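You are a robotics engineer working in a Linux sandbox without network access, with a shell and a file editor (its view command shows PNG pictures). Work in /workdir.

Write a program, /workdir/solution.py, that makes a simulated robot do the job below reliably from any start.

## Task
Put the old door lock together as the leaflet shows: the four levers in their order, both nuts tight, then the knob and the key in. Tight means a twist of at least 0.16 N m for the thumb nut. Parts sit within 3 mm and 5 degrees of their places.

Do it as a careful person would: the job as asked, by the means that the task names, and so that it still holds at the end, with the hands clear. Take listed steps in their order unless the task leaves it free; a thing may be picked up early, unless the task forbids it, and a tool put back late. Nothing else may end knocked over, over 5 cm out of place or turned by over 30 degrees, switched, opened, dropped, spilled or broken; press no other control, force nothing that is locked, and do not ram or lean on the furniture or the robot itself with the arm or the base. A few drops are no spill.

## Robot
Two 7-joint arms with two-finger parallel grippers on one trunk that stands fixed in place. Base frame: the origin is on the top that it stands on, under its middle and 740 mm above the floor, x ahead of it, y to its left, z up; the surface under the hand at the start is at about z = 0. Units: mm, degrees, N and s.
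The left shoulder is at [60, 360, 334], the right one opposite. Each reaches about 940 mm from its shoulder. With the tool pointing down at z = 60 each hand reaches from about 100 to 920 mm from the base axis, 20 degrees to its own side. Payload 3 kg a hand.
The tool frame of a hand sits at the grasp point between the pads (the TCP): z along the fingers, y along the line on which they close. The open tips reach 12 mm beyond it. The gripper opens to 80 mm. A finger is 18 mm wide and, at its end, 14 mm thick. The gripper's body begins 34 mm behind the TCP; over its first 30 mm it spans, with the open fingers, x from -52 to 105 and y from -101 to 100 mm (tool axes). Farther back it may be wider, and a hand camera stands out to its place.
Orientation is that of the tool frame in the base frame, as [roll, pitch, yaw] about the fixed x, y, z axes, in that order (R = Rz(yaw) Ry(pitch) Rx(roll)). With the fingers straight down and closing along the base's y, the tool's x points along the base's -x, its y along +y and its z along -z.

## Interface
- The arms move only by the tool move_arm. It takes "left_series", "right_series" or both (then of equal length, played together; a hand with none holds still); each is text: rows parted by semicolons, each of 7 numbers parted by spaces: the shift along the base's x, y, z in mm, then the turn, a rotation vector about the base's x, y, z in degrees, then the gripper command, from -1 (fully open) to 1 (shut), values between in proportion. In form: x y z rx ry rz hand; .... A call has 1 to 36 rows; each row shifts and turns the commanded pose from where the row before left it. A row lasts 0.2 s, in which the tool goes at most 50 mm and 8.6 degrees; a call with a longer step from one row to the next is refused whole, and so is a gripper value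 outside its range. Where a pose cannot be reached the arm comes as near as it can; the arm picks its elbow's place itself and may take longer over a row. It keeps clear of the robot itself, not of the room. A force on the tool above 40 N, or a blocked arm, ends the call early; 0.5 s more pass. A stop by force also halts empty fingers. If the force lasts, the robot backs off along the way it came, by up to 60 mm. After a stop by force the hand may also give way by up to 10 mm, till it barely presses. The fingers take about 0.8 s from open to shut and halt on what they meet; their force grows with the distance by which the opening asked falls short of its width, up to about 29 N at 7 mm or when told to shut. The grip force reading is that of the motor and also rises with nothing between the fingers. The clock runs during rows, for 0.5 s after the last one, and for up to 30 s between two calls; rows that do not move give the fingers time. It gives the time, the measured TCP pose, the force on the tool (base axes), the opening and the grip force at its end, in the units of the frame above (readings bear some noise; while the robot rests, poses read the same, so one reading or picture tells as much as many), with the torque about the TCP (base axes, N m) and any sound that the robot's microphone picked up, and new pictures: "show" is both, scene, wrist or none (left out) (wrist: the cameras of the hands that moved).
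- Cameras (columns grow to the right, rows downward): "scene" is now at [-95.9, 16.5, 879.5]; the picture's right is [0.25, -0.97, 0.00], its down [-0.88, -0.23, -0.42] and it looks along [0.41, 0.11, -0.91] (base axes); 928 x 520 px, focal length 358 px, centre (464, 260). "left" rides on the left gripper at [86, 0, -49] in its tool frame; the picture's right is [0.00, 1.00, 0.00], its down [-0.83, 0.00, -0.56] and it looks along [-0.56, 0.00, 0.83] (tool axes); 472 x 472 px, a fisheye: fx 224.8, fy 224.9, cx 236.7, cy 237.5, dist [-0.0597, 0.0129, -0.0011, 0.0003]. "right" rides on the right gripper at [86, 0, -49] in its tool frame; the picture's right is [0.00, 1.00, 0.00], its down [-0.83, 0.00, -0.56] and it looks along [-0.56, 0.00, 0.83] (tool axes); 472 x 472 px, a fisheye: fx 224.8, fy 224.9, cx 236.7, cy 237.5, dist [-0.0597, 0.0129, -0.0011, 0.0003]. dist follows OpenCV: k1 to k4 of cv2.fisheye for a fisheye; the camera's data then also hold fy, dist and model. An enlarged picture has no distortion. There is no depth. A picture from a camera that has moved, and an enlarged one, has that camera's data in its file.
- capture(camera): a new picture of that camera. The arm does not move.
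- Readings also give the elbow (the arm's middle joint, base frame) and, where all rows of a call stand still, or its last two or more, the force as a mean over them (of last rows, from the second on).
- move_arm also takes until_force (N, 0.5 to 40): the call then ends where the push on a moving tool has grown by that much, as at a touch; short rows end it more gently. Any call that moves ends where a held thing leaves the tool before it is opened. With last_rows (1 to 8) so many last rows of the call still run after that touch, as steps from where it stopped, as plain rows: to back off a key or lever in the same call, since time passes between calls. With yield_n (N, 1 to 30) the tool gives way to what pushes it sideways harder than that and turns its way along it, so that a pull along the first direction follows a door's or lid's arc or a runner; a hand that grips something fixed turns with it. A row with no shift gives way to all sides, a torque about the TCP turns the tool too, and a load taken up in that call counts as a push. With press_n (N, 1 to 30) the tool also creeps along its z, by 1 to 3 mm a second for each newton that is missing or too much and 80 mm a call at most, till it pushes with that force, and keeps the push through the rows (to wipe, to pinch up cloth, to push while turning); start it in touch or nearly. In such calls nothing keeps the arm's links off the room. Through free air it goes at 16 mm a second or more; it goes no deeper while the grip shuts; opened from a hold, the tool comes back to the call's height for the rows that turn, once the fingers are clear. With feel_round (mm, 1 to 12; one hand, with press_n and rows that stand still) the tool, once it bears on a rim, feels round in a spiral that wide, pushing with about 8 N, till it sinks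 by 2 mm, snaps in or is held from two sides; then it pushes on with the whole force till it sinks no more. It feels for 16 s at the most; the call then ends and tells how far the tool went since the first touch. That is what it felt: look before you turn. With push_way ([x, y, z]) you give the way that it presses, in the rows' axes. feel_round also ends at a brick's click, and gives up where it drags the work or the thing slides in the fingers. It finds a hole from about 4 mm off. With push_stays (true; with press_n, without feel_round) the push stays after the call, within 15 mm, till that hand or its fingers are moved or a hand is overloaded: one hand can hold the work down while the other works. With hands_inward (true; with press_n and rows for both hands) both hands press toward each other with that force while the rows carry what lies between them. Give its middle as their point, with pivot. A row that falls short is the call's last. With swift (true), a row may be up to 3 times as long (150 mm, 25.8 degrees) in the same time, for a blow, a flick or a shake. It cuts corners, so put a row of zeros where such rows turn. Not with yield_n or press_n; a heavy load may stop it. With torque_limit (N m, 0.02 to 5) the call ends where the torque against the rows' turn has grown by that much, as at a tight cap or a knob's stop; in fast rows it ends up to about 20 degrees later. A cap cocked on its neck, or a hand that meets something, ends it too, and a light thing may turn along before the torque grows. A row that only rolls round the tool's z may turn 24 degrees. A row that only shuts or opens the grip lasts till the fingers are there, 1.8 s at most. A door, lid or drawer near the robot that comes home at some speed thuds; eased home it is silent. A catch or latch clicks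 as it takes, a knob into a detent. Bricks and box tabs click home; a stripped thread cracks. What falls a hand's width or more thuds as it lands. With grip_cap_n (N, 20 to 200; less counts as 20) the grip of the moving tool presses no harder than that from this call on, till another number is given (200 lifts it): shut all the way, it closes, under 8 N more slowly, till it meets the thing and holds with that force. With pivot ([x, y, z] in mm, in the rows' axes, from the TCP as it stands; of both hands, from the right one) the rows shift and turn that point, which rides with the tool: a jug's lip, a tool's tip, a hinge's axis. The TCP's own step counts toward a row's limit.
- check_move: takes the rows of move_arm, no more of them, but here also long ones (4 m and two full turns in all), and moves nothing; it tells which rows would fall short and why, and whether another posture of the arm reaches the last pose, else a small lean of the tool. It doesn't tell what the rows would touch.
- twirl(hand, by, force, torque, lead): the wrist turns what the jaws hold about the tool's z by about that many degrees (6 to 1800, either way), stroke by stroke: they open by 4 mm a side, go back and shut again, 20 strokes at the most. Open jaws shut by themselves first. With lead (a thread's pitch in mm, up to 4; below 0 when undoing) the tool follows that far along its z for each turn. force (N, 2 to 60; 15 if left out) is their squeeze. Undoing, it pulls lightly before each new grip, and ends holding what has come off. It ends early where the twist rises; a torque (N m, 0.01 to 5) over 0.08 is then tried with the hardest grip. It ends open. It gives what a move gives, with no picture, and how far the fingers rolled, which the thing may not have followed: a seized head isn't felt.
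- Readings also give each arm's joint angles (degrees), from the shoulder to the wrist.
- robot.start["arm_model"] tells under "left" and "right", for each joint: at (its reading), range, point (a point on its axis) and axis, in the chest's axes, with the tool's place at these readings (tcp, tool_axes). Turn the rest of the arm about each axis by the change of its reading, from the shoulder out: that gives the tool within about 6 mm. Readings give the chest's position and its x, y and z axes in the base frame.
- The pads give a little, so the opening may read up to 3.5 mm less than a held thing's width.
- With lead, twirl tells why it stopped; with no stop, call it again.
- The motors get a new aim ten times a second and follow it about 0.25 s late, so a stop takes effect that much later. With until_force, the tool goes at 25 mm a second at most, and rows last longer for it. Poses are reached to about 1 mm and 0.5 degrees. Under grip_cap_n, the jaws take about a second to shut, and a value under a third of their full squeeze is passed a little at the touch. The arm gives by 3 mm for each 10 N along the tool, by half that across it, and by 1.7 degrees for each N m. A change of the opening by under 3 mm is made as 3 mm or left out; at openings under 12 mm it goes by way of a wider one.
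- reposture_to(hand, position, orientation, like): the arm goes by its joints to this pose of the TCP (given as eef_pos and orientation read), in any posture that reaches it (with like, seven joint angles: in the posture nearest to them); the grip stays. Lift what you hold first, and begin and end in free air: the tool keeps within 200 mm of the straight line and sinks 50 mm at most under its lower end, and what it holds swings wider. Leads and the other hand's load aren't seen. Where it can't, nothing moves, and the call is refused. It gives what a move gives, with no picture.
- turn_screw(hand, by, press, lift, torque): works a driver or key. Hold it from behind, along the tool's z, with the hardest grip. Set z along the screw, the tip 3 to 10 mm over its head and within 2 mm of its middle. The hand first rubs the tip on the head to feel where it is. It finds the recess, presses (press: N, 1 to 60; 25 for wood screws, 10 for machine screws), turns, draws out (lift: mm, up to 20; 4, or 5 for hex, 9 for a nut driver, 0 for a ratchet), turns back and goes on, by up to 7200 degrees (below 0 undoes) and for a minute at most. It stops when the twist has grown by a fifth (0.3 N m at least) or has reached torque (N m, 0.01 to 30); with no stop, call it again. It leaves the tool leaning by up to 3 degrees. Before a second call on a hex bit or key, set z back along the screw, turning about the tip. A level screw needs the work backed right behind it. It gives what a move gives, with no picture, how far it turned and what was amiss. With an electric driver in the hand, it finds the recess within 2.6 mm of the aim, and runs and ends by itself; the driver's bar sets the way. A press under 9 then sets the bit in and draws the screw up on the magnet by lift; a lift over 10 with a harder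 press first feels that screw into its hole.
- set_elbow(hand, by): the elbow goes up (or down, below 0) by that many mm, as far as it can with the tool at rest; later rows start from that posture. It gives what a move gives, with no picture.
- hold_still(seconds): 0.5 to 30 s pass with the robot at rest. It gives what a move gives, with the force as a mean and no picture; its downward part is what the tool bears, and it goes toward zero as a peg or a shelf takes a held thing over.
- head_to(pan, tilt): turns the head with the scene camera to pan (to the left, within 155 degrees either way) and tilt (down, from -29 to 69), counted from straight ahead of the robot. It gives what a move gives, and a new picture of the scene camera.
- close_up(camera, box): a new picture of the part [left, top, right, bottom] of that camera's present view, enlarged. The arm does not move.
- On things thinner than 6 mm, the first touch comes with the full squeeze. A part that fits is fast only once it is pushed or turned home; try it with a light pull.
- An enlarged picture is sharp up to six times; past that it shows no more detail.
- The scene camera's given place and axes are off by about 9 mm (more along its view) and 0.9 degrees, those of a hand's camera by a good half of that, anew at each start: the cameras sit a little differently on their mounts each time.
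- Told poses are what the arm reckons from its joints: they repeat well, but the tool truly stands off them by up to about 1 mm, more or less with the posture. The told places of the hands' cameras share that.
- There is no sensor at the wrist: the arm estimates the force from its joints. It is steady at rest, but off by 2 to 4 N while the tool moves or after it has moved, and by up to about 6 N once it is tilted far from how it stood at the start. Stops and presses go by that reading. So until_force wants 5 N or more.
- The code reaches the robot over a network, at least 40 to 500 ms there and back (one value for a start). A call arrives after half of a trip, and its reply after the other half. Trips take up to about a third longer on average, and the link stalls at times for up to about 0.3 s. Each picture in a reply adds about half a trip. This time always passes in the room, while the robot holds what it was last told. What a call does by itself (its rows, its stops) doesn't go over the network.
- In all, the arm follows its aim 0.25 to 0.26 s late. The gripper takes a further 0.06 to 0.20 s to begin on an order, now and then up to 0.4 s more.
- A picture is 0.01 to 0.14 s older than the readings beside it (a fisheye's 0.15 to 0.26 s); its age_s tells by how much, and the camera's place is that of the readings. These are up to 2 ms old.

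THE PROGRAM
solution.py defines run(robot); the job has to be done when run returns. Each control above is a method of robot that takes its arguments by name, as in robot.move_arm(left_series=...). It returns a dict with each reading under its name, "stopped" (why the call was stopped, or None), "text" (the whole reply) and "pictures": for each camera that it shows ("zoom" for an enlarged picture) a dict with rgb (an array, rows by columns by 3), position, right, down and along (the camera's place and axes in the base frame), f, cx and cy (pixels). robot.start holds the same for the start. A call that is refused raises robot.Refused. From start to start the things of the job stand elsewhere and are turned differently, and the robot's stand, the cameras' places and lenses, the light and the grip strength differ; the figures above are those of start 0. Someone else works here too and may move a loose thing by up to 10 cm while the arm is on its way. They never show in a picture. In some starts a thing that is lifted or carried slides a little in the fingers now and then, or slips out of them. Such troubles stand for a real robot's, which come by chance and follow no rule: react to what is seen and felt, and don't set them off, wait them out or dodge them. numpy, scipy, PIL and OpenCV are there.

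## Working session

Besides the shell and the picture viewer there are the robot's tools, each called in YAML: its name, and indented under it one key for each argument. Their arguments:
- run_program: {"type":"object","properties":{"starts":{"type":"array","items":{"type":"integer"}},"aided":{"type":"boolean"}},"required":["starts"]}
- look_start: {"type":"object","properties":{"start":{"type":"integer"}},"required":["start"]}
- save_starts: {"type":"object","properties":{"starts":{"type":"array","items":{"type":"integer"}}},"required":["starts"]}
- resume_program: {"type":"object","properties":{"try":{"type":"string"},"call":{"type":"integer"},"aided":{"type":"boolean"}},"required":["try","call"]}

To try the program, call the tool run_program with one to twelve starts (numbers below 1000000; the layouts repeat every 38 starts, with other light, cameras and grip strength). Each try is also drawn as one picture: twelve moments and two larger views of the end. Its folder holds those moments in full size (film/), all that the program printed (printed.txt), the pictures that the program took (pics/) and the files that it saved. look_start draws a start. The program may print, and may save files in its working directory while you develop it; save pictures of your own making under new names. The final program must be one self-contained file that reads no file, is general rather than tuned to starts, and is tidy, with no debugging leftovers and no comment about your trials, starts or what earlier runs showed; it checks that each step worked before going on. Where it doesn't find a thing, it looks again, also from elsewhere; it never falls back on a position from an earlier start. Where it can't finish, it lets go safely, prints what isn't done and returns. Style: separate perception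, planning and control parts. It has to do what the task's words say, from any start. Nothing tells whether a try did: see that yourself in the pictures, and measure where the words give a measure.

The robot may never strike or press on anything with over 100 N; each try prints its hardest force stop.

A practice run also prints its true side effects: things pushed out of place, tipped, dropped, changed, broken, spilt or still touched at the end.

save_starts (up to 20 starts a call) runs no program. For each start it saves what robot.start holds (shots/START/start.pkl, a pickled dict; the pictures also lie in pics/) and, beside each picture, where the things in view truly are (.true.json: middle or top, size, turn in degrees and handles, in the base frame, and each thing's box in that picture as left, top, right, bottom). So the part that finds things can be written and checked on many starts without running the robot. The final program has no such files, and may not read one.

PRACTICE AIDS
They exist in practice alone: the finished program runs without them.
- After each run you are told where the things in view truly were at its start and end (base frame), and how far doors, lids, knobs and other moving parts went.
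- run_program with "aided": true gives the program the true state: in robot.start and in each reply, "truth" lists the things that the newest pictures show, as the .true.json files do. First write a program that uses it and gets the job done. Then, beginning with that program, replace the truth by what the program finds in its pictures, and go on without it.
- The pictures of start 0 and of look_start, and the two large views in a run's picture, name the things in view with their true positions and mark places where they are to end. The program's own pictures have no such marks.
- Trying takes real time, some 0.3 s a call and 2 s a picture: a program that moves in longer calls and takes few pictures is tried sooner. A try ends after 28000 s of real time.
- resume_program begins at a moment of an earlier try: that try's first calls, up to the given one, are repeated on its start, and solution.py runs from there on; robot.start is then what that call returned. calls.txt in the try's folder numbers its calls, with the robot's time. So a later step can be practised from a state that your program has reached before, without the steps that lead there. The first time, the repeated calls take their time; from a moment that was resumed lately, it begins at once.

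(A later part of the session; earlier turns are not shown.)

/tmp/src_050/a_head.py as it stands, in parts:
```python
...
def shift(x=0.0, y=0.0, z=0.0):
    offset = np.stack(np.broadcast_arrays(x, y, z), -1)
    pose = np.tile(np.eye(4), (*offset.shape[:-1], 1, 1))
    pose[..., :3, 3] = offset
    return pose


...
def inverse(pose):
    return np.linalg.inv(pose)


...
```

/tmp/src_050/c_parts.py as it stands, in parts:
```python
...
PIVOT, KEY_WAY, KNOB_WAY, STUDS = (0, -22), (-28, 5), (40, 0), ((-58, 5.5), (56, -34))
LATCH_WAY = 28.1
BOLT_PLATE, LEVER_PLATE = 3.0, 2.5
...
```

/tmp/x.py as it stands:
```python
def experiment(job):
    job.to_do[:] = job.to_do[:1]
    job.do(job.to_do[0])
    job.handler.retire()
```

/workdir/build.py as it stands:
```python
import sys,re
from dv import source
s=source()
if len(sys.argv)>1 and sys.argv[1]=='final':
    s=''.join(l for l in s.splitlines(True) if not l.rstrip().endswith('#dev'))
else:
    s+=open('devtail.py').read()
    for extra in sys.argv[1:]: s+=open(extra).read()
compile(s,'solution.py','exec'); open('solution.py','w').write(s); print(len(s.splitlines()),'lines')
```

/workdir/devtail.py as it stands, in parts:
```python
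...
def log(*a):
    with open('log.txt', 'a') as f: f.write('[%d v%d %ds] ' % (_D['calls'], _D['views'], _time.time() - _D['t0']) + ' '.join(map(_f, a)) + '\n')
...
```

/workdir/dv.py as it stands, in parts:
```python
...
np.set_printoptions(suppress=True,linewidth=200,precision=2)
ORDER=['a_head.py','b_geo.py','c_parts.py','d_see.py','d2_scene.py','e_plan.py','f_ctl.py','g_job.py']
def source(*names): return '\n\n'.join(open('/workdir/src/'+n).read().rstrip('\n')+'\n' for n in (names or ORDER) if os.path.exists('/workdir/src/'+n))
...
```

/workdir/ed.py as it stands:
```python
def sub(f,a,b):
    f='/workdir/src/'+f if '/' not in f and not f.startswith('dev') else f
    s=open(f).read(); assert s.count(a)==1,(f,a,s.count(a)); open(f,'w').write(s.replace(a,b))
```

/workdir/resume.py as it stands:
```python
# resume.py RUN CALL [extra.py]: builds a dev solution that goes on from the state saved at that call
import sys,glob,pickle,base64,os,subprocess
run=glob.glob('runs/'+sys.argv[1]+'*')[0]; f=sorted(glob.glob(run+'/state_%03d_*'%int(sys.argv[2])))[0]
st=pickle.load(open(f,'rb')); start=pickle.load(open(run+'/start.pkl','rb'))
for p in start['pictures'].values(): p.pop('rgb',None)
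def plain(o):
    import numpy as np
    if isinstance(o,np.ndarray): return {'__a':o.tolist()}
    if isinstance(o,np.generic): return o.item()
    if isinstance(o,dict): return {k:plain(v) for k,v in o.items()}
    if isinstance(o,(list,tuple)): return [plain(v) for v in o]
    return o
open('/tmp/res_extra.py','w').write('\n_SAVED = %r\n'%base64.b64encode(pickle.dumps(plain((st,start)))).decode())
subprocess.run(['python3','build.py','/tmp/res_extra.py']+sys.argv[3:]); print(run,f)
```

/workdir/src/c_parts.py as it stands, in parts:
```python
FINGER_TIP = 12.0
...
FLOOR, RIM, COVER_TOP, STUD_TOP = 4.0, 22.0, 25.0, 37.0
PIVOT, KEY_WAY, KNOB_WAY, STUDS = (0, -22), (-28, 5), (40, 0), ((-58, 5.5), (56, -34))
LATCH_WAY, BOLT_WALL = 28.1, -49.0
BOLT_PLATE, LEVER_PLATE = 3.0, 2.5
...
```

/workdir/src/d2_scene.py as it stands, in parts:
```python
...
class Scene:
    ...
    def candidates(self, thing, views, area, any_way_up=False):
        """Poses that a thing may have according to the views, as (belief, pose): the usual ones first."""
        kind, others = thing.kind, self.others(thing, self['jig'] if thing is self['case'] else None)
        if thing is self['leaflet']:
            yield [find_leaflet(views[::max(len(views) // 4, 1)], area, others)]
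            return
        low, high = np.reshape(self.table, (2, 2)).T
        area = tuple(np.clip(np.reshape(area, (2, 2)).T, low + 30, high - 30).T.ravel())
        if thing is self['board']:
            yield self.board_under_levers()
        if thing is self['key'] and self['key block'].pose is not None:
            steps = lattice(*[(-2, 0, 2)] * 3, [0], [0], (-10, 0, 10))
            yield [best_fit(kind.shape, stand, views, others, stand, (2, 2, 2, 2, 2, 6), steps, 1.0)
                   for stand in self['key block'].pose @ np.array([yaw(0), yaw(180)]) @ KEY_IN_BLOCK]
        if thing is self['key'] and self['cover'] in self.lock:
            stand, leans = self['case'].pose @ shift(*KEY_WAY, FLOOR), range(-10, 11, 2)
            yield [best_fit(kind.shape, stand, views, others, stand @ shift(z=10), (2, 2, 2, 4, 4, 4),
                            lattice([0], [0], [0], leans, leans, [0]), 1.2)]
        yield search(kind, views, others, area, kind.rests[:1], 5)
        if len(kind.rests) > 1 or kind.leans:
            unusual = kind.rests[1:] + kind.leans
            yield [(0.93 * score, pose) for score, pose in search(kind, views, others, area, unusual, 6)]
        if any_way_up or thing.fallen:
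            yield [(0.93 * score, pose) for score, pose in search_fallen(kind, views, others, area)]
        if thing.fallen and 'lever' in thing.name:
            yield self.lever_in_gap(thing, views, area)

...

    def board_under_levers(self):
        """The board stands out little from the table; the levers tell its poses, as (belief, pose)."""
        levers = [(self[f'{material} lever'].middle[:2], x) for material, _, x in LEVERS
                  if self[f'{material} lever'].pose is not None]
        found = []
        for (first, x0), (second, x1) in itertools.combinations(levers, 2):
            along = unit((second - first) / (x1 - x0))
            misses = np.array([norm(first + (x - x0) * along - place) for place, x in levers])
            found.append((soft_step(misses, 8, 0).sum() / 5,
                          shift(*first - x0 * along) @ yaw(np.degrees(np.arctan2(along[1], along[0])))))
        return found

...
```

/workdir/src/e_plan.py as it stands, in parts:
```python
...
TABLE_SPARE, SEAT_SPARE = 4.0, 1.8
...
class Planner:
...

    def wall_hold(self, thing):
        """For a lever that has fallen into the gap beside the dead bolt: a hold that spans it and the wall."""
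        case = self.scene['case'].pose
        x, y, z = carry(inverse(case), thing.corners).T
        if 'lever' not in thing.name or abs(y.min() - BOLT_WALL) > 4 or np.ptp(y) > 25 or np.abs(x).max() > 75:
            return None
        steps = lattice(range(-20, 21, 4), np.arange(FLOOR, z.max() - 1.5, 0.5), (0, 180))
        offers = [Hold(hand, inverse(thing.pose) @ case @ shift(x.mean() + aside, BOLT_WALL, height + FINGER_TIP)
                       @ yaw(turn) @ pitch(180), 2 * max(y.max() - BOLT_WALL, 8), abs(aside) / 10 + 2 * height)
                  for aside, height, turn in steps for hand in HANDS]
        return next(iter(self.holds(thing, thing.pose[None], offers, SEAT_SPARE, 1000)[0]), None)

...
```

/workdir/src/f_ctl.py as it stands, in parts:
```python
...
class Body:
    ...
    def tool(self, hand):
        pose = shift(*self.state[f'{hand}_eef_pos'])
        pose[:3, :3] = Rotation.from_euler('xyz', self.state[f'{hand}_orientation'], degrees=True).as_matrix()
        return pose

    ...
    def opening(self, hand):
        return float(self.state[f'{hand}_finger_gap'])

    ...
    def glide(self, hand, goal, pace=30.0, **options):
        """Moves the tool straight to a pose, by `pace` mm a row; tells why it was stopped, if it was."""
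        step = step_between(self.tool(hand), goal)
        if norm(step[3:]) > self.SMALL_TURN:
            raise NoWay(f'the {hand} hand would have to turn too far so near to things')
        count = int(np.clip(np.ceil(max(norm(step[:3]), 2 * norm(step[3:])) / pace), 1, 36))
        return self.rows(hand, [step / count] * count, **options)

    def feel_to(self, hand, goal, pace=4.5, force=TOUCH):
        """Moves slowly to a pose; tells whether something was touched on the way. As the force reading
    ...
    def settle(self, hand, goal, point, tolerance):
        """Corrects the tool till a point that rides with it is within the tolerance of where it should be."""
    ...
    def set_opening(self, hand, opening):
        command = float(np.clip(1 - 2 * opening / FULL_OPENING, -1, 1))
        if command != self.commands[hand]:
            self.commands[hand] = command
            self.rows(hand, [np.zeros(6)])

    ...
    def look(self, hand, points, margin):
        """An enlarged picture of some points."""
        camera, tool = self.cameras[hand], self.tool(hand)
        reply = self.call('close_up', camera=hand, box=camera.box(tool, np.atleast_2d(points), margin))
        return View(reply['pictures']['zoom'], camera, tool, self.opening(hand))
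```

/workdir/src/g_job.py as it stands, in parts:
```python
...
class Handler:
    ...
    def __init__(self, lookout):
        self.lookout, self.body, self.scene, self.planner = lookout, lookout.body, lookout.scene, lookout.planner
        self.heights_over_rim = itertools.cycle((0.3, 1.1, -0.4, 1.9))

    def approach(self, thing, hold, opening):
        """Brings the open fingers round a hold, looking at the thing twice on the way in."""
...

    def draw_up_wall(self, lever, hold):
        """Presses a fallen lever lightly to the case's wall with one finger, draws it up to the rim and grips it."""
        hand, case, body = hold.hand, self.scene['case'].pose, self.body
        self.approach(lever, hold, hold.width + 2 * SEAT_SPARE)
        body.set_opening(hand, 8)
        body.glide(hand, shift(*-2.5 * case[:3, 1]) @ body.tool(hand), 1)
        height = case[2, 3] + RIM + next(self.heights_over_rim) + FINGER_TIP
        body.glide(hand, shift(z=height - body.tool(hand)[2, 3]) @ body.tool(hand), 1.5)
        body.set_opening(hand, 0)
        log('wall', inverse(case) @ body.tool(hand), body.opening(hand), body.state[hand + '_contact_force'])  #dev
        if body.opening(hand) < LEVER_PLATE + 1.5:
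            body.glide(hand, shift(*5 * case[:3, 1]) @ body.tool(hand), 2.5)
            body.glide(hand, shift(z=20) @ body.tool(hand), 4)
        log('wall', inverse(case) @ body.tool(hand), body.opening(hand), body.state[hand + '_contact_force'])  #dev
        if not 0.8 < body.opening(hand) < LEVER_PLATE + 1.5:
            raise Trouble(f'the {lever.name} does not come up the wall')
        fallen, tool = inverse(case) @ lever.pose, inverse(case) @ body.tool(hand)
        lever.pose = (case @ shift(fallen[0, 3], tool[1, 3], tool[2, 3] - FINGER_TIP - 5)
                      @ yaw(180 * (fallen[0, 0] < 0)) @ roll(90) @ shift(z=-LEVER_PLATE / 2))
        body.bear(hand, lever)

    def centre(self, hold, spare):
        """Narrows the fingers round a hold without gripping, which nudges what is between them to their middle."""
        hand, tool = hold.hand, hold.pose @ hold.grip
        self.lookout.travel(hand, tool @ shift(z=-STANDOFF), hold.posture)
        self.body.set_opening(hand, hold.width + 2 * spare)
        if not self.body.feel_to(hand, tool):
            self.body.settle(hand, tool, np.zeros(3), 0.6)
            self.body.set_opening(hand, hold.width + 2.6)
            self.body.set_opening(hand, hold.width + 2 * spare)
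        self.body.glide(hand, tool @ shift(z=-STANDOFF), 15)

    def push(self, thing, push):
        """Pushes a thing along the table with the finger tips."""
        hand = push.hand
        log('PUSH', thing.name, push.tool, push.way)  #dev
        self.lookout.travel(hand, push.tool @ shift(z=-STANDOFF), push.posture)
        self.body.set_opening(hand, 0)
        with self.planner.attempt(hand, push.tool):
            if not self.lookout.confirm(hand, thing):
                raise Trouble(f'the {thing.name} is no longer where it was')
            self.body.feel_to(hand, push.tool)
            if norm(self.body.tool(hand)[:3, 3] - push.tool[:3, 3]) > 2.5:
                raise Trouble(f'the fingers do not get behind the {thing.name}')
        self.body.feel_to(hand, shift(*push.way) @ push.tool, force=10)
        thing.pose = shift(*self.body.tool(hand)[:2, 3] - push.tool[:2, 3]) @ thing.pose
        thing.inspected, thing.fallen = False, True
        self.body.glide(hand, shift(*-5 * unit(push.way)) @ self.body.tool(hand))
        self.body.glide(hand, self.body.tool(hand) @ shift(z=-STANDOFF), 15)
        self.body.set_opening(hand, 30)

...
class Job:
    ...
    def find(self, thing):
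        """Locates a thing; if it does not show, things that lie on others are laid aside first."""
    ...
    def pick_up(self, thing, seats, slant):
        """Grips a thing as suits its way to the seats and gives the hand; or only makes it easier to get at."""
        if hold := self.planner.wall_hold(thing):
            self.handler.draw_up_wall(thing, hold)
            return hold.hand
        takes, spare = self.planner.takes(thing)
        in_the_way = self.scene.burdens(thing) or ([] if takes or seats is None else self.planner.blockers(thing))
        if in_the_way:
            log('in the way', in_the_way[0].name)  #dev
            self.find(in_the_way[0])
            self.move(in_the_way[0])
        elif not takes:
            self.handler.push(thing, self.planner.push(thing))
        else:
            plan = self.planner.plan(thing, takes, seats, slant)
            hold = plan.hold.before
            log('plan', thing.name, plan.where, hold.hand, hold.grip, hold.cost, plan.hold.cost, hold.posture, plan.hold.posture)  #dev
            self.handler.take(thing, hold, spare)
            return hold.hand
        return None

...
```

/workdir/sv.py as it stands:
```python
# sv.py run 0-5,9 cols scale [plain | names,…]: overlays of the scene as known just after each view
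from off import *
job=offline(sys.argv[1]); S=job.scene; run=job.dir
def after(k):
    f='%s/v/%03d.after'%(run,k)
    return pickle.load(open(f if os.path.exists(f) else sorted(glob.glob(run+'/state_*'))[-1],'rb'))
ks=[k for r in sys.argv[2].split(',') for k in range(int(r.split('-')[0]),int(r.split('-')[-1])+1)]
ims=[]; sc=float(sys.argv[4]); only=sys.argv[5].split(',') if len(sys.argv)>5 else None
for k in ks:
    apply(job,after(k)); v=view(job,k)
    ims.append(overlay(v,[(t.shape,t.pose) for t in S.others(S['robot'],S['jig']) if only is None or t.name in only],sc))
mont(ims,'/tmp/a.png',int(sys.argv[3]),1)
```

```bash
cd /workdir && python3 - <<'EOF'
p='src/d2_scene.py'; s=open(p).read()
a=s.index("        if thing.fallen and 'lever' in thing.name:"); b=s.index("    def board_under_levers")
s=s[:a]+"\n"+s[b:]
open(p,'w').write(s)
EOF
sed -n 84,92p src/d2_scene.py; python3 resume.py 053_start43 456 /tmp/x.py
```

```text
            yield [best_fit(kind.shape, stand, views, others, stand, (2, 2, 2, 2, 2, 6), steps, 1.0)
                   for stand in self['key block'].pose @ np.array([yaw(0), yaw(180)]) @ KEY_IN_BLOCK]
        if thing is self['key'] and self['cover'] in self.lock:
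            stand, leans = self['case'].pose @ shift(*KEY_WAY, FLOOR), range(-10, 11, 2)
            yield [best_fit(kind.shape, stand, views, others, stand @ shift(z=10), (2, 2, 2, 4, 4, 4),
                            lattice([0], [0], [0], leans, leans, [0]), 1.2)]
        yield search(kind, views, others, area, kind.rests[:1], 5)
        if len(kind.rests) > 1 or kind.leans:
            unusual = kind.rests[1:] + kind.leans
2853 lines
runs/053_start43 runs/053_start43/state_456_end.pkl
```

resume_program:
  try: "runs/053_start43"
  call: 456
  aided: true

```text
start 43: the program ran to its end; ended at 2923 s after 400 calls; force stops 0; side effects: none; picture: runs/058_start43/film.png
truly, at the start (base frame, mm): dead bolt middle [375.0, 358.0, 8.0], turned 95.0 degrees; brass lock lever middle [268.0, 452.0, 16.0], turned -17.0 degrees; steel lock lever middle [239.0, 356.0, 16.0], turned -17.0 degrees; copper lock lever middle [283.0, 499.0, 16.0], turned -17.0 degrees; black lock lever middle [253.0, 404.0, 16.0], turned -17.0 degrees; latch bolt middle [254.0, 415.0, 24.0], turned -117.0 degrees; brass follower middle [424.0, 248.0, 11.0], turned -145.0 degrees; lock cover middle [173.0, -172.0, 9.0], turned -27.0 degrees; white door knob middle [388.0, -118.0, 16.0], turned 86.0 degrees; iron door key middle [333.0, -255.0, 43.0], turned -105.0 degrees; thumb nut middle [37.0, -224.0, 8.0], turned 3.0 degrees; thumb nut middle [166.0, -18.0, 8.0], turned -165.0 degrees; leaflet middle [544.0, -54.0, 133.0], turned -79.0 degrees; lock case middle [300.0, 50.0, 30.0], turned -90.0 degrees
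truly, at the end (base frame, mm): dead bolt middle [278.0, 89.0, 24.0], turned -90.0 degrees; brass lock lever middle [278.0, 69.0, 20.0], turned -90.0 degrees; steel lock lever middle [277.0, 69.0, 23.0], turned -89.0 degrees; copper lock lever middle [277.0, 69.0, 25.0], turned -90.0 degrees; black lock lever middle [258.0, 81.0, 25.0], turned -90.0 degrees; latch bolt middle [499.0, 558.0, 6.0], turned -133.0 degrees; brass follower middle [424.0, 248.0, 11.0], turned -145.0 degrees; lock cover middle [173.0, -172.0, 9.0], turned -27.0 degrees; white door knob middle [388.0, -118.0, 16.0], turned 86.0 degrees; iron door key middle [333.0, -255.0, 43.0], turned -105.0 degrees; thumb nut middle [37.0, -224.0, 8.0], turned 3.0 degrees; thumb nut middle [166.0, -18.0, 8.0], turned -165.0 degrees; lock case middle [299.0, 50.0, 30.0], turned -90.0 degrees; knob block middle [345.0, -208.0, 13.0], turned -105.0 degrees; leaflet middle [544.0, -54.0, 133.0], turned -79.0 degrees; lock parts board middle [248.0, 379.0, 8.0], turned -107.0 degrees
Traceback (most recent call last):
  File "solution.py", line 2843, in run
    if '_SAVED' in globals(): globals().get('experiment', Job.run)(_resumed(robot))
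                              ~~~~~~~~~~~~~~~~~~~~~~~~~~~~~~~~~~~~^^^^^^^^^^^^^^^^^
  File "solution.py", line 2852, in experiment
    job.do(job.to_do[0])
    ~~~~~~^^^^^^^^^^^^^^
  File "solution.py", line 2485, in do
    self.persist(self.advance, step)
    ~~~~~~~~~~~~^^^^^^^^^^^^^^^^^^^^
  File "solution.py", line 2513, in persist
    raise Trouble(f'the {thing.name} does not come to its place ({reason})')
<run_path>.Trouble: the black lever does not come to its place (the black lever is no longer where it was)
```

```bash
cd /workdir; cut -c1-200 runs/058_start43/log.txt | grep -v "track\|approach\|settled\|aim" | head -50
```

```text
[462 v2 41s] refine black lever 0.66 <260.0 80.4 22.6 | 43.5 -0.2 -89.8> [0.66 0.59 0.58 0.57 0.57 0.57]
[462 v2 41s] sits? black lever [-18.9   11.96  -5.22  -0.02 -43.52   0.2 ]
[477 v4 72s] deeper [ 0.54 -0.52 -1.63  0.07  0.19  0.21]
[481 v4 84s] wall <-19.4 -51.1 34.6 | 180.0 -0.1 0.1> 0.00 [-0.9, -0.8, -0.9]
[483 v4 86s] wall <-19.5 -46.2 54.1 | 180.0 0.0 0.1> 0.00 [-0.5, -0.3, 1.0]
[483 v4 86s] TROUBLE the black lever does not come up the wall 
[489 v6 116s] refine black lever 0.51 <249.7 83.3 25.5 | -92.4 1.9 -90.3> [0.51 0.46 0.36 0.29 0.26 0.25]
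[489 v6 116s] sits? black lever [-27.07  14.84  -3.26   1.42 -87.64  -1.71]
[503 v8 145s] wall <-25.3 -52.0 34.5 | -178.6 0.2 -0.2> 0.00 [0.4, -0.6, 0.8]
[505 v8 147s] wall <-24.9 -47.1 54.6 | -178.6 0.2 -0.2> 0.00 [-0.1, 0.2, -0.3]
[505 v8 147s] TROUBLE the black lever does not come up the wall 
[511 v10 173s] refine black lever 0.62 <250.2 90.1 25.3 | -90.3 2.1 -91.0> [0.62 0.54 0.53 0.53 0.52 0.52]
[511 v10 173s] sits? black lever [-26.92  10.86  -2.76  -0.04 -86.94   0.03]
[527 v12 204s] wall <-17.0 -51.2 32.3 | 179.9 -0.2 -0.1> 3.20 [0.7, -0.4, 0.4]
[529 v12 209s] stopped move_arm stopped in row 3 (right hand): the held thing left the tool; the commanded pose is now the measured one
[529 v12 209s] wall <-17.0 -46.0 40.5 | 180.0 -0.2 0.0> 0.00 [-0.6, -0.5, 0.8]
[529 v12 209s] TROUBLE the black lever does not come up the wall 
[535 v14 241s] refine black lever 0.39 <251.7 78.0 25.2 | -83.7 0.1 -90.1> [0.39 0.35 0.31 0.29 0.22 0.21]
[539 v16 261s] candidate black lever 0.36 <256.7 27.7 44.4 | -17.2 -0.6 -91.3>
[543 v18 303s] refine black lever 0.33 <262.3 27.7 37.0 | -10.0 2.6 -91.8> [0.33 0.27 0.27 0.23 0.23 0.22]
[543 v18 303s] candidate black lever 0.34 <302.9 97.5 25.1 | -8.1 -10.7 91.1>
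[543 v18 303s] candidate black lever 0.34 <302.9 97.5 25.1 | -8.1 -10.7 91.1>
[543 v18 354s] candidate black lever 0.58 <250.7 89.8 25.0 | -83.9 12.2 -90.0>
[547 v20 394s] refine black lever 0.53 <250.7 81.0 24.7 | -70.7 -0.3 89.8> [0.53 0.46 0.28 0.26 0.2 ]
[547 v20 394s] sits? black lever [ -28.54   12.61   -3.57 -103.88   -0.24  146.52]
[547 v20 439s] plan black lever table right <10.6 -19.0 1.2 | 90.0 0.0 -161.9> 11.04 12.37 [ 59.54  31.78   4.48 118.67   7.65  54.48 -34.94] [ -3.21  12.41   0.   162.17  -0.01   5.42  -3.2 ]
[554 v22 462s] stopped move_arm stopped in row 9 (right hand): the force on the tool changed by as much as was asked; the commanded pose now lies on the row's line, as far along as the tool got
[555 v22 466s] TROUBLE the fingers do not get to the black lever 
[560 v24 499s] refine black lever 0.57 <256.3 81.7 41.7 | 58.9 -0.1 -90.2> [0.57 0.56 0.55 0.55 0.55 0.54]
[560 v24 499s] sits? black lever [-22.88  13.28  13.69  -0.07 -58.89  -0.17]
[563 v25 516s] TROUBLE the black lever is no longer where it was 
[568 v27 545s] refine black lever 0.62 <253.8 73.7 24.0 | -88.7 2.7 89.7> [0.62 0.58 0.57 0.56 0.54 0.47]
[568 v27 545s] sits? black lever [-25.46   5.29  -4.66 127.14   2.73 124.37]
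[582 v29 577s] wall <-17.5 -52.2 36.3 | 175.2 0.3 -179.9> 0.00 [0.2, -0.8, -0.1]
[584 v29 579s] wall <-17.5 -46.7 56.5 | 175.2 0.2 -179.9> 0.00 [0.5, -1.0, -0.6]
[584 v29 579s] TROUBLE the black lever does not come up the wall 
[590 v31 610s] refine black lever 0.65 <250.7 94.3 31.2 | -68.5 -0.2 90.0> [0.65 0.65 0.65 0.64 0.64 0.64]
[590 v31 610s] sits? black lever [ -28.48   25.82    3.01 -101.28   -0.22  148.61]
[590 v31 611s] plan black lever table left <0.0 -17.0 1.2 | -90.0 0.0 0.0> 8.56 8.62 [ 47.36  11.28   3.08 156.32  32.13  30.55 -69.89] [  9.66  24.59  -0.01 139.92  -0.01  15.49  69.66]
[596 v32 630s] TROUBLE the black lever is no longer where it was 
[602 v34 658s] refine black lever 0.56 <254.8 93.8 39.6 | 55.4 -0.0 -90.1> [0.56 0.55 0.52 0.5  0.47 0.43]
[602 v34 658s] sits? black lever [-24.21  18.44  11.87  -0.52 -54.98   0.81]
[602 v34 658s] plan black lever seat right <0.0 0.5 14.1 | 180.0 30.0 90.0> 10.06 13.31 [ 94.15  24.87 -24.44 138.61 -51.77  17.83 -58.79] [  43.19   28.94   13.06  126.74   25.67   45.7  -145.84]
[615 v36 681s] gap 0.00 58
[616 v36 682s] TROUBLE the fingers did not close on the black lever as they should 
[621 v38 711s] refine black lever 0.51 <250.5 72.0 36.0 | -70.4 0.6 90.2> [0.51 0.5  0.49 0.48 0.47 0.47]
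[621 v38 711s] sits? black lever [ -28.75    3.56    7.68  103.51   -0.57 -146.66]
[621 v38 712s] plan black lever table right <0.0 -17.0 1.2 | -90.0 0.0 0.0> 9.44 10.94 [  16.22   32.07   41.98  134.2    -9.36   33.28 -206.  ] [ -3.25  14.87  -0.   162.23  -0.01   2.9   86.76]
[630 v40 734s] gap 0.00 2.50
[631 v40 734s] TROUBLE the fingers did not close on the black lever as they should 
```

```bash
cd /workdir && cat > /tmp/y.py <<'EOF'
def experiment(job):
    lever, body, case = job.scene['black lever'], job.body, job.scene['case'].pose
    job.find(lever)
    hold = job.planner.wall_hold(lever)
    hand = hold.hand
    job.handler.approach(lever, hold, hold.width + 2 * SEAT_SPARE)
    start = body.tool(hand)
    top = case[2, 3] + RIM + FINGER_TIP
    def where():
        return '%.1f/%.1f o%.1f f%.1f' % (*(inverse(case) @ body.tool(hand))[1:3, 3], body.opening(hand), body.state[hand + '_contact_force'][0])
    for over in (-1.5, -0.7, 0.0, 0.7, -1.5, -0.7, 0.0, 0.7, -1.1, -0.3, 0.3):
        body.set_opening(hand, 8)
        body.feel_to(hand, shift(*case[:3, 1] * -4.5) @ start, 0.4, 5)
        a = where()
        body.glide(hand, shift(z=top + over - body.tool(hand)[2, 3]) @ body.tool(hand), 1.5)
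        b = where()
        body.set_opening(hand, 0)
        log('wall', over, a, '|', b, '|', where())
        body.look(hand, lever.corners, 10)
        if 0.8 < body.opening(hand) < 4.2:
            body.glide(hand, shift(*4 * case[:3, 1]) @ body.tool(hand), 2.5)
            log('   in', where())
        body.set_opening(hand, 36)
        body.glide(hand, shift(z=8) @ start, 3)
        body.feel_to(hand, start, 2)
        body.settle(hand, start, np.zeros(3), 0.4)
EOF
python3 resume.py 053_start43 456 /tmp/y.py
```

```text
2875 lines
runs/053_start43 runs/053_start43/state_456_end.pkl
```

resume_program:
  try: "runs/053_start43"
  call: 456
  aided: true

```text
start 43: the program ran to its end; ended at 1772 s after 128 calls; force stops 0; side effects: none; picture: runs/059_start43/film.png
truly, at the start (base frame, mm): dead bolt middle [375.0, 358.0, 8.0], turned 95.0 degrees; brass lock lever middle [268.0, 452.0, 16.0], turned -17.0 degrees; steel lock lever middle [239.0, 356.0, 16.0], turned -17.0 degrees; copper lock lever middle [283.0, 499.0, 16.0], turned -17.0 degrees; black lock lever middle [253.0, 404.0, 16.0], turned -17.0 degrees; latch bolt middle [254.0, 415.0, 24.0], turned -117.0 degrees; brass follower middle [424.0, 248.0, 11.0], turned -145.0 degrees; lock cover middle [173.0, -172.0, 9.0], turned -27.0 degrees; white door knob middle [388.0, -118.0, 16.0], turned 86.0 degrees; iron door key middle [333.0, -255.0, 43.0], turned -105.0 degrees; thumb nut middle [37.0, -224.0, 8.0], turned 3.0 degrees; thumb nut middle [166.0, -18.0, 8.0], turned -165.0 degrees; leaflet middle [544.0, -54.0, 133.0], turned -79.0 degrees; lock case middle [300.0, 50.0, 30.0], turned -90.0 degrees
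truly, at the end (base frame, mm): dead bolt middle [277.0, 89.0, 24.0], turned -90.0 degrees; brass lock lever middle [277.0, 69.0, 20.0], turned -91.0 degrees; steel lock lever middle [277.0, 69.0, 23.0], turned -90.0 degrees; copper lock lever middle [277.0, 69.0, 25.0], turned -91.0 degrees; black lock lever middle [257.0, 81.0, 25.0], turned -90.0 degrees; latch bolt middle [499.0, 558.0, 6.0], turned -133.0 degrees; brass follower middle [424.0, 248.0, 11.0], turned -145.0 degrees; lock cover middle [173.0, -172.0, 9.0], turned -27.0 degrees; white door knob middle [388.0, -118.0, 16.0], turned 86.0 degrees; iron door key middle [333.0, -255.0, 43.0], turned -105.0 degrees; thumb nut middle [37.0, -224.0, 8.0], turned 3.0 degrees; thumb nut middle [166.0, -18.0, 8.0], turned -165.0 degrees; lock case middle [299.0, 50.0, 30.0], turned -90.0 degrees; knob block middle [345.0, -208.0, 13.0], turned -105.0 degrees; leaflet middle [544.0, -54.0, 133.0], turned -79.0 degrees; lock parts board middle [248.0, 379.0, 8.0], turned -107.0 degrees
```

```bash
cd /workdir; cut -c1-150 runs/059_start43/log.txt | grep "wall\|  in\|Error\|Trouble" | head -50; python3 sv.py 059_start43 4-14 4 0.7
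```

```text
[479 v4 94s] wall -1.50 -51.1/28.3 o7.8 f2.5 | -51.1/31.9 o7.8 f0.7 | -50.2/32.2 o5.4 f2.6
[487 v5 113s] wall -0.70 -51.8/27.7 o9.2 f1.4 | -51.7/33.4 o8.9 f-0.3 | -48.4/34.0 o1.6 f6.4
[489 v6 117s]    in -48.3/34.0 o1.6 f-1.0
[496 v6 133s] wall 0.00 -50.7/28.4 o7.6 f1.4 | -51.1/34.4 o7.3 f-0.3 | -51.1/34.1 o0.0 f-0.1
[505 v7 153s] wall 0.70 -49.4/29.6 o8.4 f2.3 | -49.8/32.8 o8.1 f0.5 | -50.1/32.5 o3.2 f-3.0
[507 v8 156s]    in -50.0/32.9 o3.2 f-10.4
[520 v8 175s] wall -1.50 -49.7/29.2 o8.9 f1.5 | -50.3/31.8 o8.4 f-1.0 | -49.9/33.3 o0.0 f-0.5
[529 v9 197s] wall -0.70 -49.7/29.6 o8.1 f0.5 | -49.7/32.6 o8.1 f-0.2 | -50.2/32.6 o3.2 f-2.8
[531 v10 201s]    in -50.1/32.4 o3.2 f-14.1
[539 v10 222s] wall 0.00 -50.1/29.8 o8.9 f2.8 | -50.5/33.2 o8.4 f0.8 | -50.5/33.4 o0.0 f0.7
[553 v11 240s] wall 0.70 -49.7/29.7 o8.4 f1.3 | -49.9/33.2 o8.1 f0.2 | -50.0/33.2 o3.2 f-0.5
[555 v12 243s]    in -49.8/33.2 o3.2 f-9.9
[563 v12 275s] wall -1.10 -51.2/28.7 o8.1 f1.9 | -51.1/32.3 o8.1 f0.4 | -50.1/32.4 o5.4 f2.2
[571 v13 293s] wall -0.30 -51.7/28.3 o8.9 f0.5 | -51.7/33.5 o8.9 f0.0 | -52.1/33.7 o0.0 f0.2
[579 v14 306s] wall 0.30 -49.0/28.4 o8.9 f1.7 | -49.2/33.4 o8.1 f-0.4 | -48.9/33.4 o0.0 f-0.6
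```

```bash
cd /workdir && python3 - <<'EOF'
from ed import sub
p='src/g_job.py'; s=open(p).read()
a=s.index('    def draw_up_wall'); b=s.index('    def centre(self')
s=s[:a]+s[b:]
s=s.replace("        self.heights_over_rim = itertools.cycle((0.3, 1.1, -0.4, 1.9))\n","")
s=s.replace("""        if hold := self.planner.wall_hold(thing):
            self.handler.draw_up_wall(thing, hold)
            return hold.hand
""","")
open(p,'w').write(s)
p='src/e_plan.py'; s=open(p).read()
a=s.index('    def wall_hold'); b=s.index('    def push(self')
s=s[:a]+s[b:]
open(p,'w').write(s)
sub('c_parts.py','LATCH_WAY, BOLT_WALL = 28.1, -49.0','LATCH_WAY = 28.1')
EOF
grep -n "BOLT_WALL\|wall_hold\|draw_up" -r src; diff -r /tmp/src_050 src | wc -l; python3 build.py; cp -r src /tmp/src_060
```

```text
230
2810 lines
```

run_program:
  starts: [44,47,50,53,56,59]
  aided: true

```text
start 44: the program ran to its end; ended at 802 s after 457 calls; force stops 0; side effects: lk latch is still touched; picture: runs/060_start44/film.png
truly, at the start (base frame, mm): dead bolt middle [327.0, 338.0, 22.0], turned -171.0 degrees; brass lock lever middle [248.0, 436.0, 16.0], turned 18.0 degrees; steel lock lever middle [279.0, 341.0, 16.0], turned 18.0 degrees; copper lock lever middle [233.0, 484.0, 16.0], turned 18.0 degrees; black lock lever middle [264.0, 389.0, 16.0], turned 18.0 degrees; latch bolt middle [165.0, 520.0, 12.0], turned 113.0 degrees; brass follower middle [188.0, 78.0, 11.0], turned -139.0 degrees; lock cover middle [162.0, -172.0, 9.0], turned 118.0 degrees; white door knob middle [406.0, -73.0, 33.0], turned -135.0 degrees; iron door key middle [404.0, -254.0, 43.0], turned -114.0 degrees; thumb nut middle [284.0, -388.0, 8.0], turned -96.0 degrees; thumb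 nut middle [233.0, -48.0, 8.0], turned -148.0 degrees; leaflet middle [580.0, 137.0, 133.0], turned -92.0 degrees; lock parts board middle [273.0, 366.0, 8.0], turned -72.0 degrees; lock case middle [350.0, 50.0, 30.0], turned -90.0 degrees; knob block middle [424.0, -210.0, 13.0], turned -114.0 degrees
truly, at the end (base frame, mm): dead bolt middle [328.0, 89.0, 24.0], turned -90.0 degrees; brass lock lever middle [327.0, 69.0, 20.0], turned -90.0 degrees; steel lock lever middle [327.0, 70.0, 23.0], turned -90.0 degrees; copper lock lever middle [328.0, 69.0, 25.0], turned -90.0 degrees; black lock lever middle [327.0, 69.0, 28.0], turned -90.0 degrees; latch bolt middle [150.0, 100.0, 74.0], turned -60.0 degrees; brass follower middle [350.0, 10.0, 27.0], turned 90.0 degrees; lock cover middle [162.0, -172.0, 9.0], turned 118.0 degrees; white door knob middle [406.0, -73.0, 33.0], turned -135.0 degrees; iron door key middle [404.0, -254.0, 43.0], turned -114.0 degrees; thumb nut middle [284.0, -388.0, 8.0], turned -96.0 degrees; thumb nut middle [233.0, -48.0, 8.0], turned -148.0 degrees; lock case middle [349.0, 50.0, 30.0], turned -90.0 degrees; lock parts board middle [273.0, 366.0, 8.0], turned -72.0 degrees; knob block middle [424.0, -210.0, 13.0], turned -114.0 degrees; leaflet middle [580.0, 137.0, 133.0], turned -92.0 degrees
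Stopped, because index -1 is out of bounds for axis 0 with size 0. Not done: latch, cover, first nut, second nut, knob, key.
    ratings = sum(rough_ratings(shape, poses, view, blur) for view in views)
                  ~~~~~~~~~~~~~^^^^^^^^^^^^^^^^^^^^^^^^^^
  File "solution.py", line 858, in rough_ratings
    seen, skin = samples_seen(shape, tuple(np.round(eyes[aspects == aspect].mean(0) / grain) * grain))
                 ~~~~~~~~~~~~^^^^^^^^^^^^^^^^^^^^^^^^^^^^^^^^^^^^^^^^^^^^^^^^^^^^^^^^^^^^^^^^^^^^^^^^^
  File "solution.py", line 839, in samples_seen
    return seen[np.searchsorted(lengths, (np.arange(48) + 0.5) / 48 * lengths[-1])], thinned(shape.skin_seen(eye), 32)
                                                                      ~~~~~~~^^^^
IndexError: index -1 is out of bounds for axis 0 with size 0

start 47: the program ran to its end; ended at 1618 s after 720 calls; force stops 0; side effects: none; picture: runs/060_start47/film.png
truly, at the start (base frame, mm): dead bolt middle [358.0, 234.0, 21.0], turned 138.0 degrees; brass lock lever middle [325.0, 293.0, 16.0], turned -15.0 degrees; steel lock lever middle [298.0, 197.0, 16.0], turned -15.0 degrees; copper lock lever middle [338.0, 342.0, 16.0], turned -15.0 degrees; black lock lever middle [310.0, 246.0, 16.0], turned -16.0 degrees; latch bolt middle [277.0, 327.0, 14.0], turned -104.0 degrees; brass follower middle [336.0, -238.0, 11.0], turned -130.0 degrees; lock cover middle [184.0, -558.0, 9.0], turned -176.0 degrees; white door knob middle [141.0, -231.0, 33.0], turned -25.0 degrees; iron door key middle [235.0, -391.0, 43.0], turned -98.0 degrees; thumb nut middle [378.0, -151.0, 8.0], turned -116.0 degrees; leaflet middle [543.0, -18.0, 133.0], turned -90.0 degrees; knob block middle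 [242.0, -343.0, 13.0], turned -98.0 degrees; lock parts board middle [307.0, 221.0, 8.0], turned -105.0 degrees
truly, at the end (base frame, mm): dead bolt middle [228.0, -61.0, 24.0], turned -89.0 degrees; brass lock lever middle [228.0, -81.0, 20.0], turned -89.0 degrees; steel lock lever middle [228.0, -80.0, 23.0], turned -91.0 degrees; copper lock lever middle [228.0, -80.0, 25.0], turned -90.0 degrees; black lock lever middle [228.0, -81.0, 28.0], turned -91.0 degrees; latch bolt middle [273.0, -83.0, 22.0], turned -90.0 degrees; brass follower middle [250.0, -139.0, 27.0], turned -90.0 degrees; lock cover middle [250.0, -99.0, 43.0], turned -90.0 degrees; white door knob middle [250.0, -138.0, 53.0], turned -90.0 degrees; iron door key middle [255.0, -72.0, 54.0], turned -88.0 degrees; thumb nut middle [255.0, -41.0, 45.0], turned -71.0 degrees; thumb nut middle [216.0, -155.0, 45.0], turned 118.0 degrees

start 50: the program ran to its end; ended at 1363 s after 564 calls; force stops 0; side effects: none; picture: runs/060_start50/film.png
truly, at the start (base frame, mm): dead bolt middle [391.0, 402.0, 20.0], turned -174.0 degrees; brass lock lever middle [345.0, 422.0, 16.0], turned 8.0 degrees; steel lock lever middle [359.0, 323.0, 16.0], turned 8.0 degrees; copper lock lever middle [338.0, 471.0, 16.0], turned 8.0 degrees; black lock lever middle [352.0, 372.0, 16.0], turned 8.0 degrees; latch bolt middle [182.0, 186.0, 6.0], turned -78.0 degrees; brass follower middle [453.0, 70.0, 11.0], turned 140.0 degrees; lock cover middle [130.0, -189.0, 9.0], turned 30.0 degrees; white door knob middle [148.0, 34.0, 33.0], turned 105.0 degrees; iron door key middle [420.0, -229.0, 43.0], turned -65.0 degrees; thumb nut middle [254.0, -223.0, 8.0], turned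 -141.0 degrees; thumb nut middle [322.0, -381.0, 8.0], turned 149.0 degrees; leaflet middle [601.0, 93.0, 133.0], turned -86.0 degrees; lock parts board middle [357.0, 348.0, 8.0], turned -82.0 degrees; knob block middle [400.0, -185.0, 13.0], turned -65.0 degrees; lock case middle [300.0, 50.0, 30.0], turned -90.0 degrees
truly, at the end (base frame, mm): dead bolt middle [278.0, 89.0, 24.0], turned -90.0 degrees; brass lock lever middle [278.0, 69.0, 20.0], turned -90.0 degrees; steel lock lever middle [278.0, 69.0, 23.0], turned -89.0 degrees; copper lock lever middle [278.0, 69.0, 25.0], turned -89.0 degrees; black lock lever middle [278.0, 69.0, 28.0], turned -91.0 degrees; latch bolt middle [324.0, 66.0, 22.0], turned -90.0 degrees; brass follower middle [300.0, 10.0, 27.0], turned 91.0 degrees; lock cover middle [300.0, 51.0, 43.0], turned -90.0 degrees; white door knob middle [300.0, 10.0, 53.0], turned 89.0 degrees; iron door key middle [305.0, 78.0, 54.0], turned -92.0 degrees; thumb nut middle [305.0, 108.0, 45.0], turned -174.0 degrees; thumb nut middle [265.0, -5.0, 45.0], turned -34.0 degrees

start 53: the program ran to its end; ended at 1699 s after 610 calls; force stops 0; side effects: none; picture: runs/060_start53/film.png
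truly, at the start (base frame, mm): dead bolt middle [238.0, 191.0, 23.0], turned -160.0 degrees; brass lock lever middle [257.0, 373.0, 16.0], turned -5.0 degrees; steel lock lever middle [247.0, 274.0, 16.0], turned -5.0 degrees; copper lock lever middle [263.0, 423.0, 16.0], turned -4.0 degrees; black lock lever middle [252.0, 323.0, 16.0], turned -5.0 degrees; latch bolt middle [329.0, 444.0, 14.0], turned -138.0 degrees; brass follower middle [447.0, -135.0, 11.0], turned -102.0 degrees; lock cover middle [182.0, -220.0, 9.0], turned -118.0 degrees; white door knob middle [468.0, -233.0, 33.0], turned 157.0 degrees; iron door key middle [364.0, -317.0, 43.0], turned -64.0 degrees; thumb nut middle [557.0, -352.0, 8.0], turned -15.0 degrees; thumb nut middle [269.0, -480.0, 8.0], turned 83.0 degrees; leaflet middle [634.0, -58.0, 133.0], turned -94.0 degrees; lock parts board middle [252.0, 298.0, 8.0], turned -95.0 degrees; knob block middle [343.0, -274.0, 13.0], turned -64.0 degrees
truly, at the end (base frame, mm): dead bolt middle [328.0, 38.0, 24.0], turned -90.0 degrees; brass lock lever middle [328.0, 19.0, 20.0], turned -90.0 degrees; steel lock lever middle [328.0, 19.0, 23.0], turned -90.0 degrees; copper lock lever middle [328.0, 18.0, 25.0], turned -90.0 degrees; black lock lever middle [328.0, 18.0, 28.0], turned -91.0 degrees; latch bolt middle [374.0, 16.0, 22.0], turned -90.0 degrees; brass follower middle [350.0, -40.0, 27.0], turned -90.0 degrees; lock cover middle [349.0, 0.0, 43.0], turned -90.0 degrees; white door knob middle [350.0, -39.0, 53.0], turned -179.0 degrees; iron door key middle [354.0, 27.0, 54.0], turned -90.0 degrees; thumb nut middle [316.0, -56.0, 45.0], turned -142.0 degrees; thumb nut middle [355.0, 58.0, 45.0], turned -84.0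 degrees

start 56: the program ran to its end; ended at 1676 s after 659 calls; force stops 0; side effects: none; picture: runs/060_start56/film.png
truly, at the start (base frame, mm): dead bolt middle [287.0, 283.0, 26.0], turned -5.0 degrees; brass lock lever middle [263.0, 288.0, 16.0], turned 19.0 degrees; steel lock lever middle [296.0, 194.0, 16.0], turned 19.0 degrees; copper lock lever middle [246.0, 336.0, 16.0], turned 19.0 degrees; black lock lever middle [279.0, 241.0, 16.0], turned 19.0 degrees; latch bolt middle [264.0, 52.0, 9.0], turned -14.0 degrees; brass follower middle [482.0, -46.0, 11.0], turned -138.0 degrees; lock cover middle [297.0, -279.0, 9.0], turned 82.0 degrees; white door knob middle [322.0, -464.0, 33.0], turned 122.0 degrees; iron door key middle [417.0, -325.0, 43.0], turned -117.0 degrees; thumb nut middle [197.0, -202.0, 8.0], turned 52.0 degrees; thumb nut middle [197.0, -386.0, 8.0], turned 131.0 degrees; leaflet middle [621.0, -113.0, 133.0], turned -91.0 degrees; knob block middle [439.0, -282.0, 13.0], turned -117.0 degrees; lock case middle [350.0, -100.0, 30.0], turned -90.0 degrees; lock parts board middle [289.0, 218.0, 8.0], turned -71.0 degrees
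truly, at the end (base frame, mm): dead bolt middle [328.0, -62.0, 24.0], turned -90.0 degrees; brass lock lever middle [327.0, -81.0, 20.0], turned -90.0 degrees; steel lock lever middle [328.0, -81.0, 23.0], turned -90.0 degrees; copper lock lever middle [327.0, -82.0, 25.0], turned -90.0 degrees; black lock lever middle [328.0, -82.0, 28.0], turned -90.0 degrees; latch bolt middle [374.0, -84.0, 22.0], turned -90.0 degrees; brass follower middle [349.0, -140.0, 27.0], turned 91.0 degrees; lock cover middle [349.0, -100.0, 43.0], turned -90.0 degrees; white door knob middle [350.0, -140.0, 53.0], turned -179.0 degrees; iron door key middle [354.0, -73.0, 54.0], turned -89.0 degrees; thumb nut middle [355.0, -42.0, 45.0], turned 156.0 degrees; thumb nut middle [316.0, -156.0, 45.0], turned 142.0 degrees

start 59: the program ran to its end; ended at 1760 s after 763 calls; force stops 0; side effects: lk latch is still touched; picture: runs/060_start59/film.png
truly, at the start (base frame, mm): dead bolt middle [201.0, 3.0, 10.0], turned -78.0 degrees; brass lock lever middle [386.0, 260.0, 16.0], turned 7.0 degrees; steel lock lever middle [398.0, 161.0, 16.0], turned 7.0 degrees; copper lock lever middle [381.0, 309.0, 16.0], turned 8.0 degrees; black lock lever middle [392.0, 211.0, 16.0], turned 6.0 degrees; latch bolt middle [376.0, 266.0, 24.0], turned -66.0 degrees; brass follower middle [332.0, 390.0, 11.0], turned -100.0 degrees; lock cover middle [160.0, -103.0, 9.0], turned -107.0 degrees; white door knob middle [361.0, -216.0, 33.0], turned 9.0 degrees; iron door key middle [440.0, -402.0, 43.0], turned -73.0 degrees; thumb nut middle [210.0, -232.0, 8.0], turned 94.0 degrees; thumb nut middle [331.0, -348.0, 8.0], turned -130.0 degrees; leaflet middle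 [617.0, -23.0, 133.0], turned -85.0 degrees; lock parts board middle [397.0, 186.0, 8.0], turned -83.0 degrees; lock case middle [350.0, -100.0, 30.0], turned -90.0 degrees; knob block middle [426.0, -355.0, 13.0], turned -73.0 degrees
truly, at the end (base frame, mm): dead bolt middle [327.0, -62.0, 24.0], turned -90.0 degrees; brass lock lever middle [327.0, -81.0, 20.0], turned -90.0 degrees; steel lock lever middle [327.0, -81.0, 23.0], turned -89.0 degrees; copper lock lever middle [327.0, -81.0, 25.0], turned -90.0 degrees; black lock lever middle [327.0, -80.0, 28.0], turned -89.0 degrees; latch bolt middle [591.0, 340.0, 80.0], turned 0.0 degrees; brass follower middle [350.0, -139.0, 27.0], turned -91.0 degrees; lock cover middle [160.0, -103.0, 9.0], turned -107.0 degrees; white door knob middle [361.0, -216.0, 33.0], turned 9.0 degrees; iron door key middle [440.0, -402.0, 43.0], turned -73.0 degrees; thumb nut middle [210.0, -232.0, 8.0], turned 94.0 degrees; thumb nut middle [331.0, -348.0, 8.0], turned -130.0 degrees; lock parts board middle [396.0, 186.0, 8.0], turned -83.0 degrees; leaflet middle [617.0, -23.0, 133.0], turned -85.0 degrees
Stopped, because index -1 is out of bounds for axis 0 with size 0. Not done: latch, cover, first nut, second nut, knob, key.
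    ratings = sum(rough_ratings(shape, poses, view, blur) for view in views)
                  ~~~~~~~~~~~~~^^^^^^^^^^^^^^^^^^^^^^^^^^
  File "solution.py", line 858, in rough_ratings
    seen, skin = samples_seen(shape, tuple(np.round(eyes[aspects == aspect].mean(0) / grain) * grain))
                 ~~~~~~~~~~~~^^^^^^^^^^^^^^^^^^^^^^^^^^^^^^^^^^^^^^^^^^^^^^^^^^^^^^^^^^^^^^^^^^^^^^^^^
  File "solution.py", line 839, in samples_seen
    return seen[np.searchsorted(lengths, (np.arange(48) + 0.5) / 48 * lengths[-1])], thinned(shape.skin_seen(eye), 32)
                                                                      ~~~~~~~^^^^
IndexError: index -1 is out of bounds for axis 0 with size 0
```

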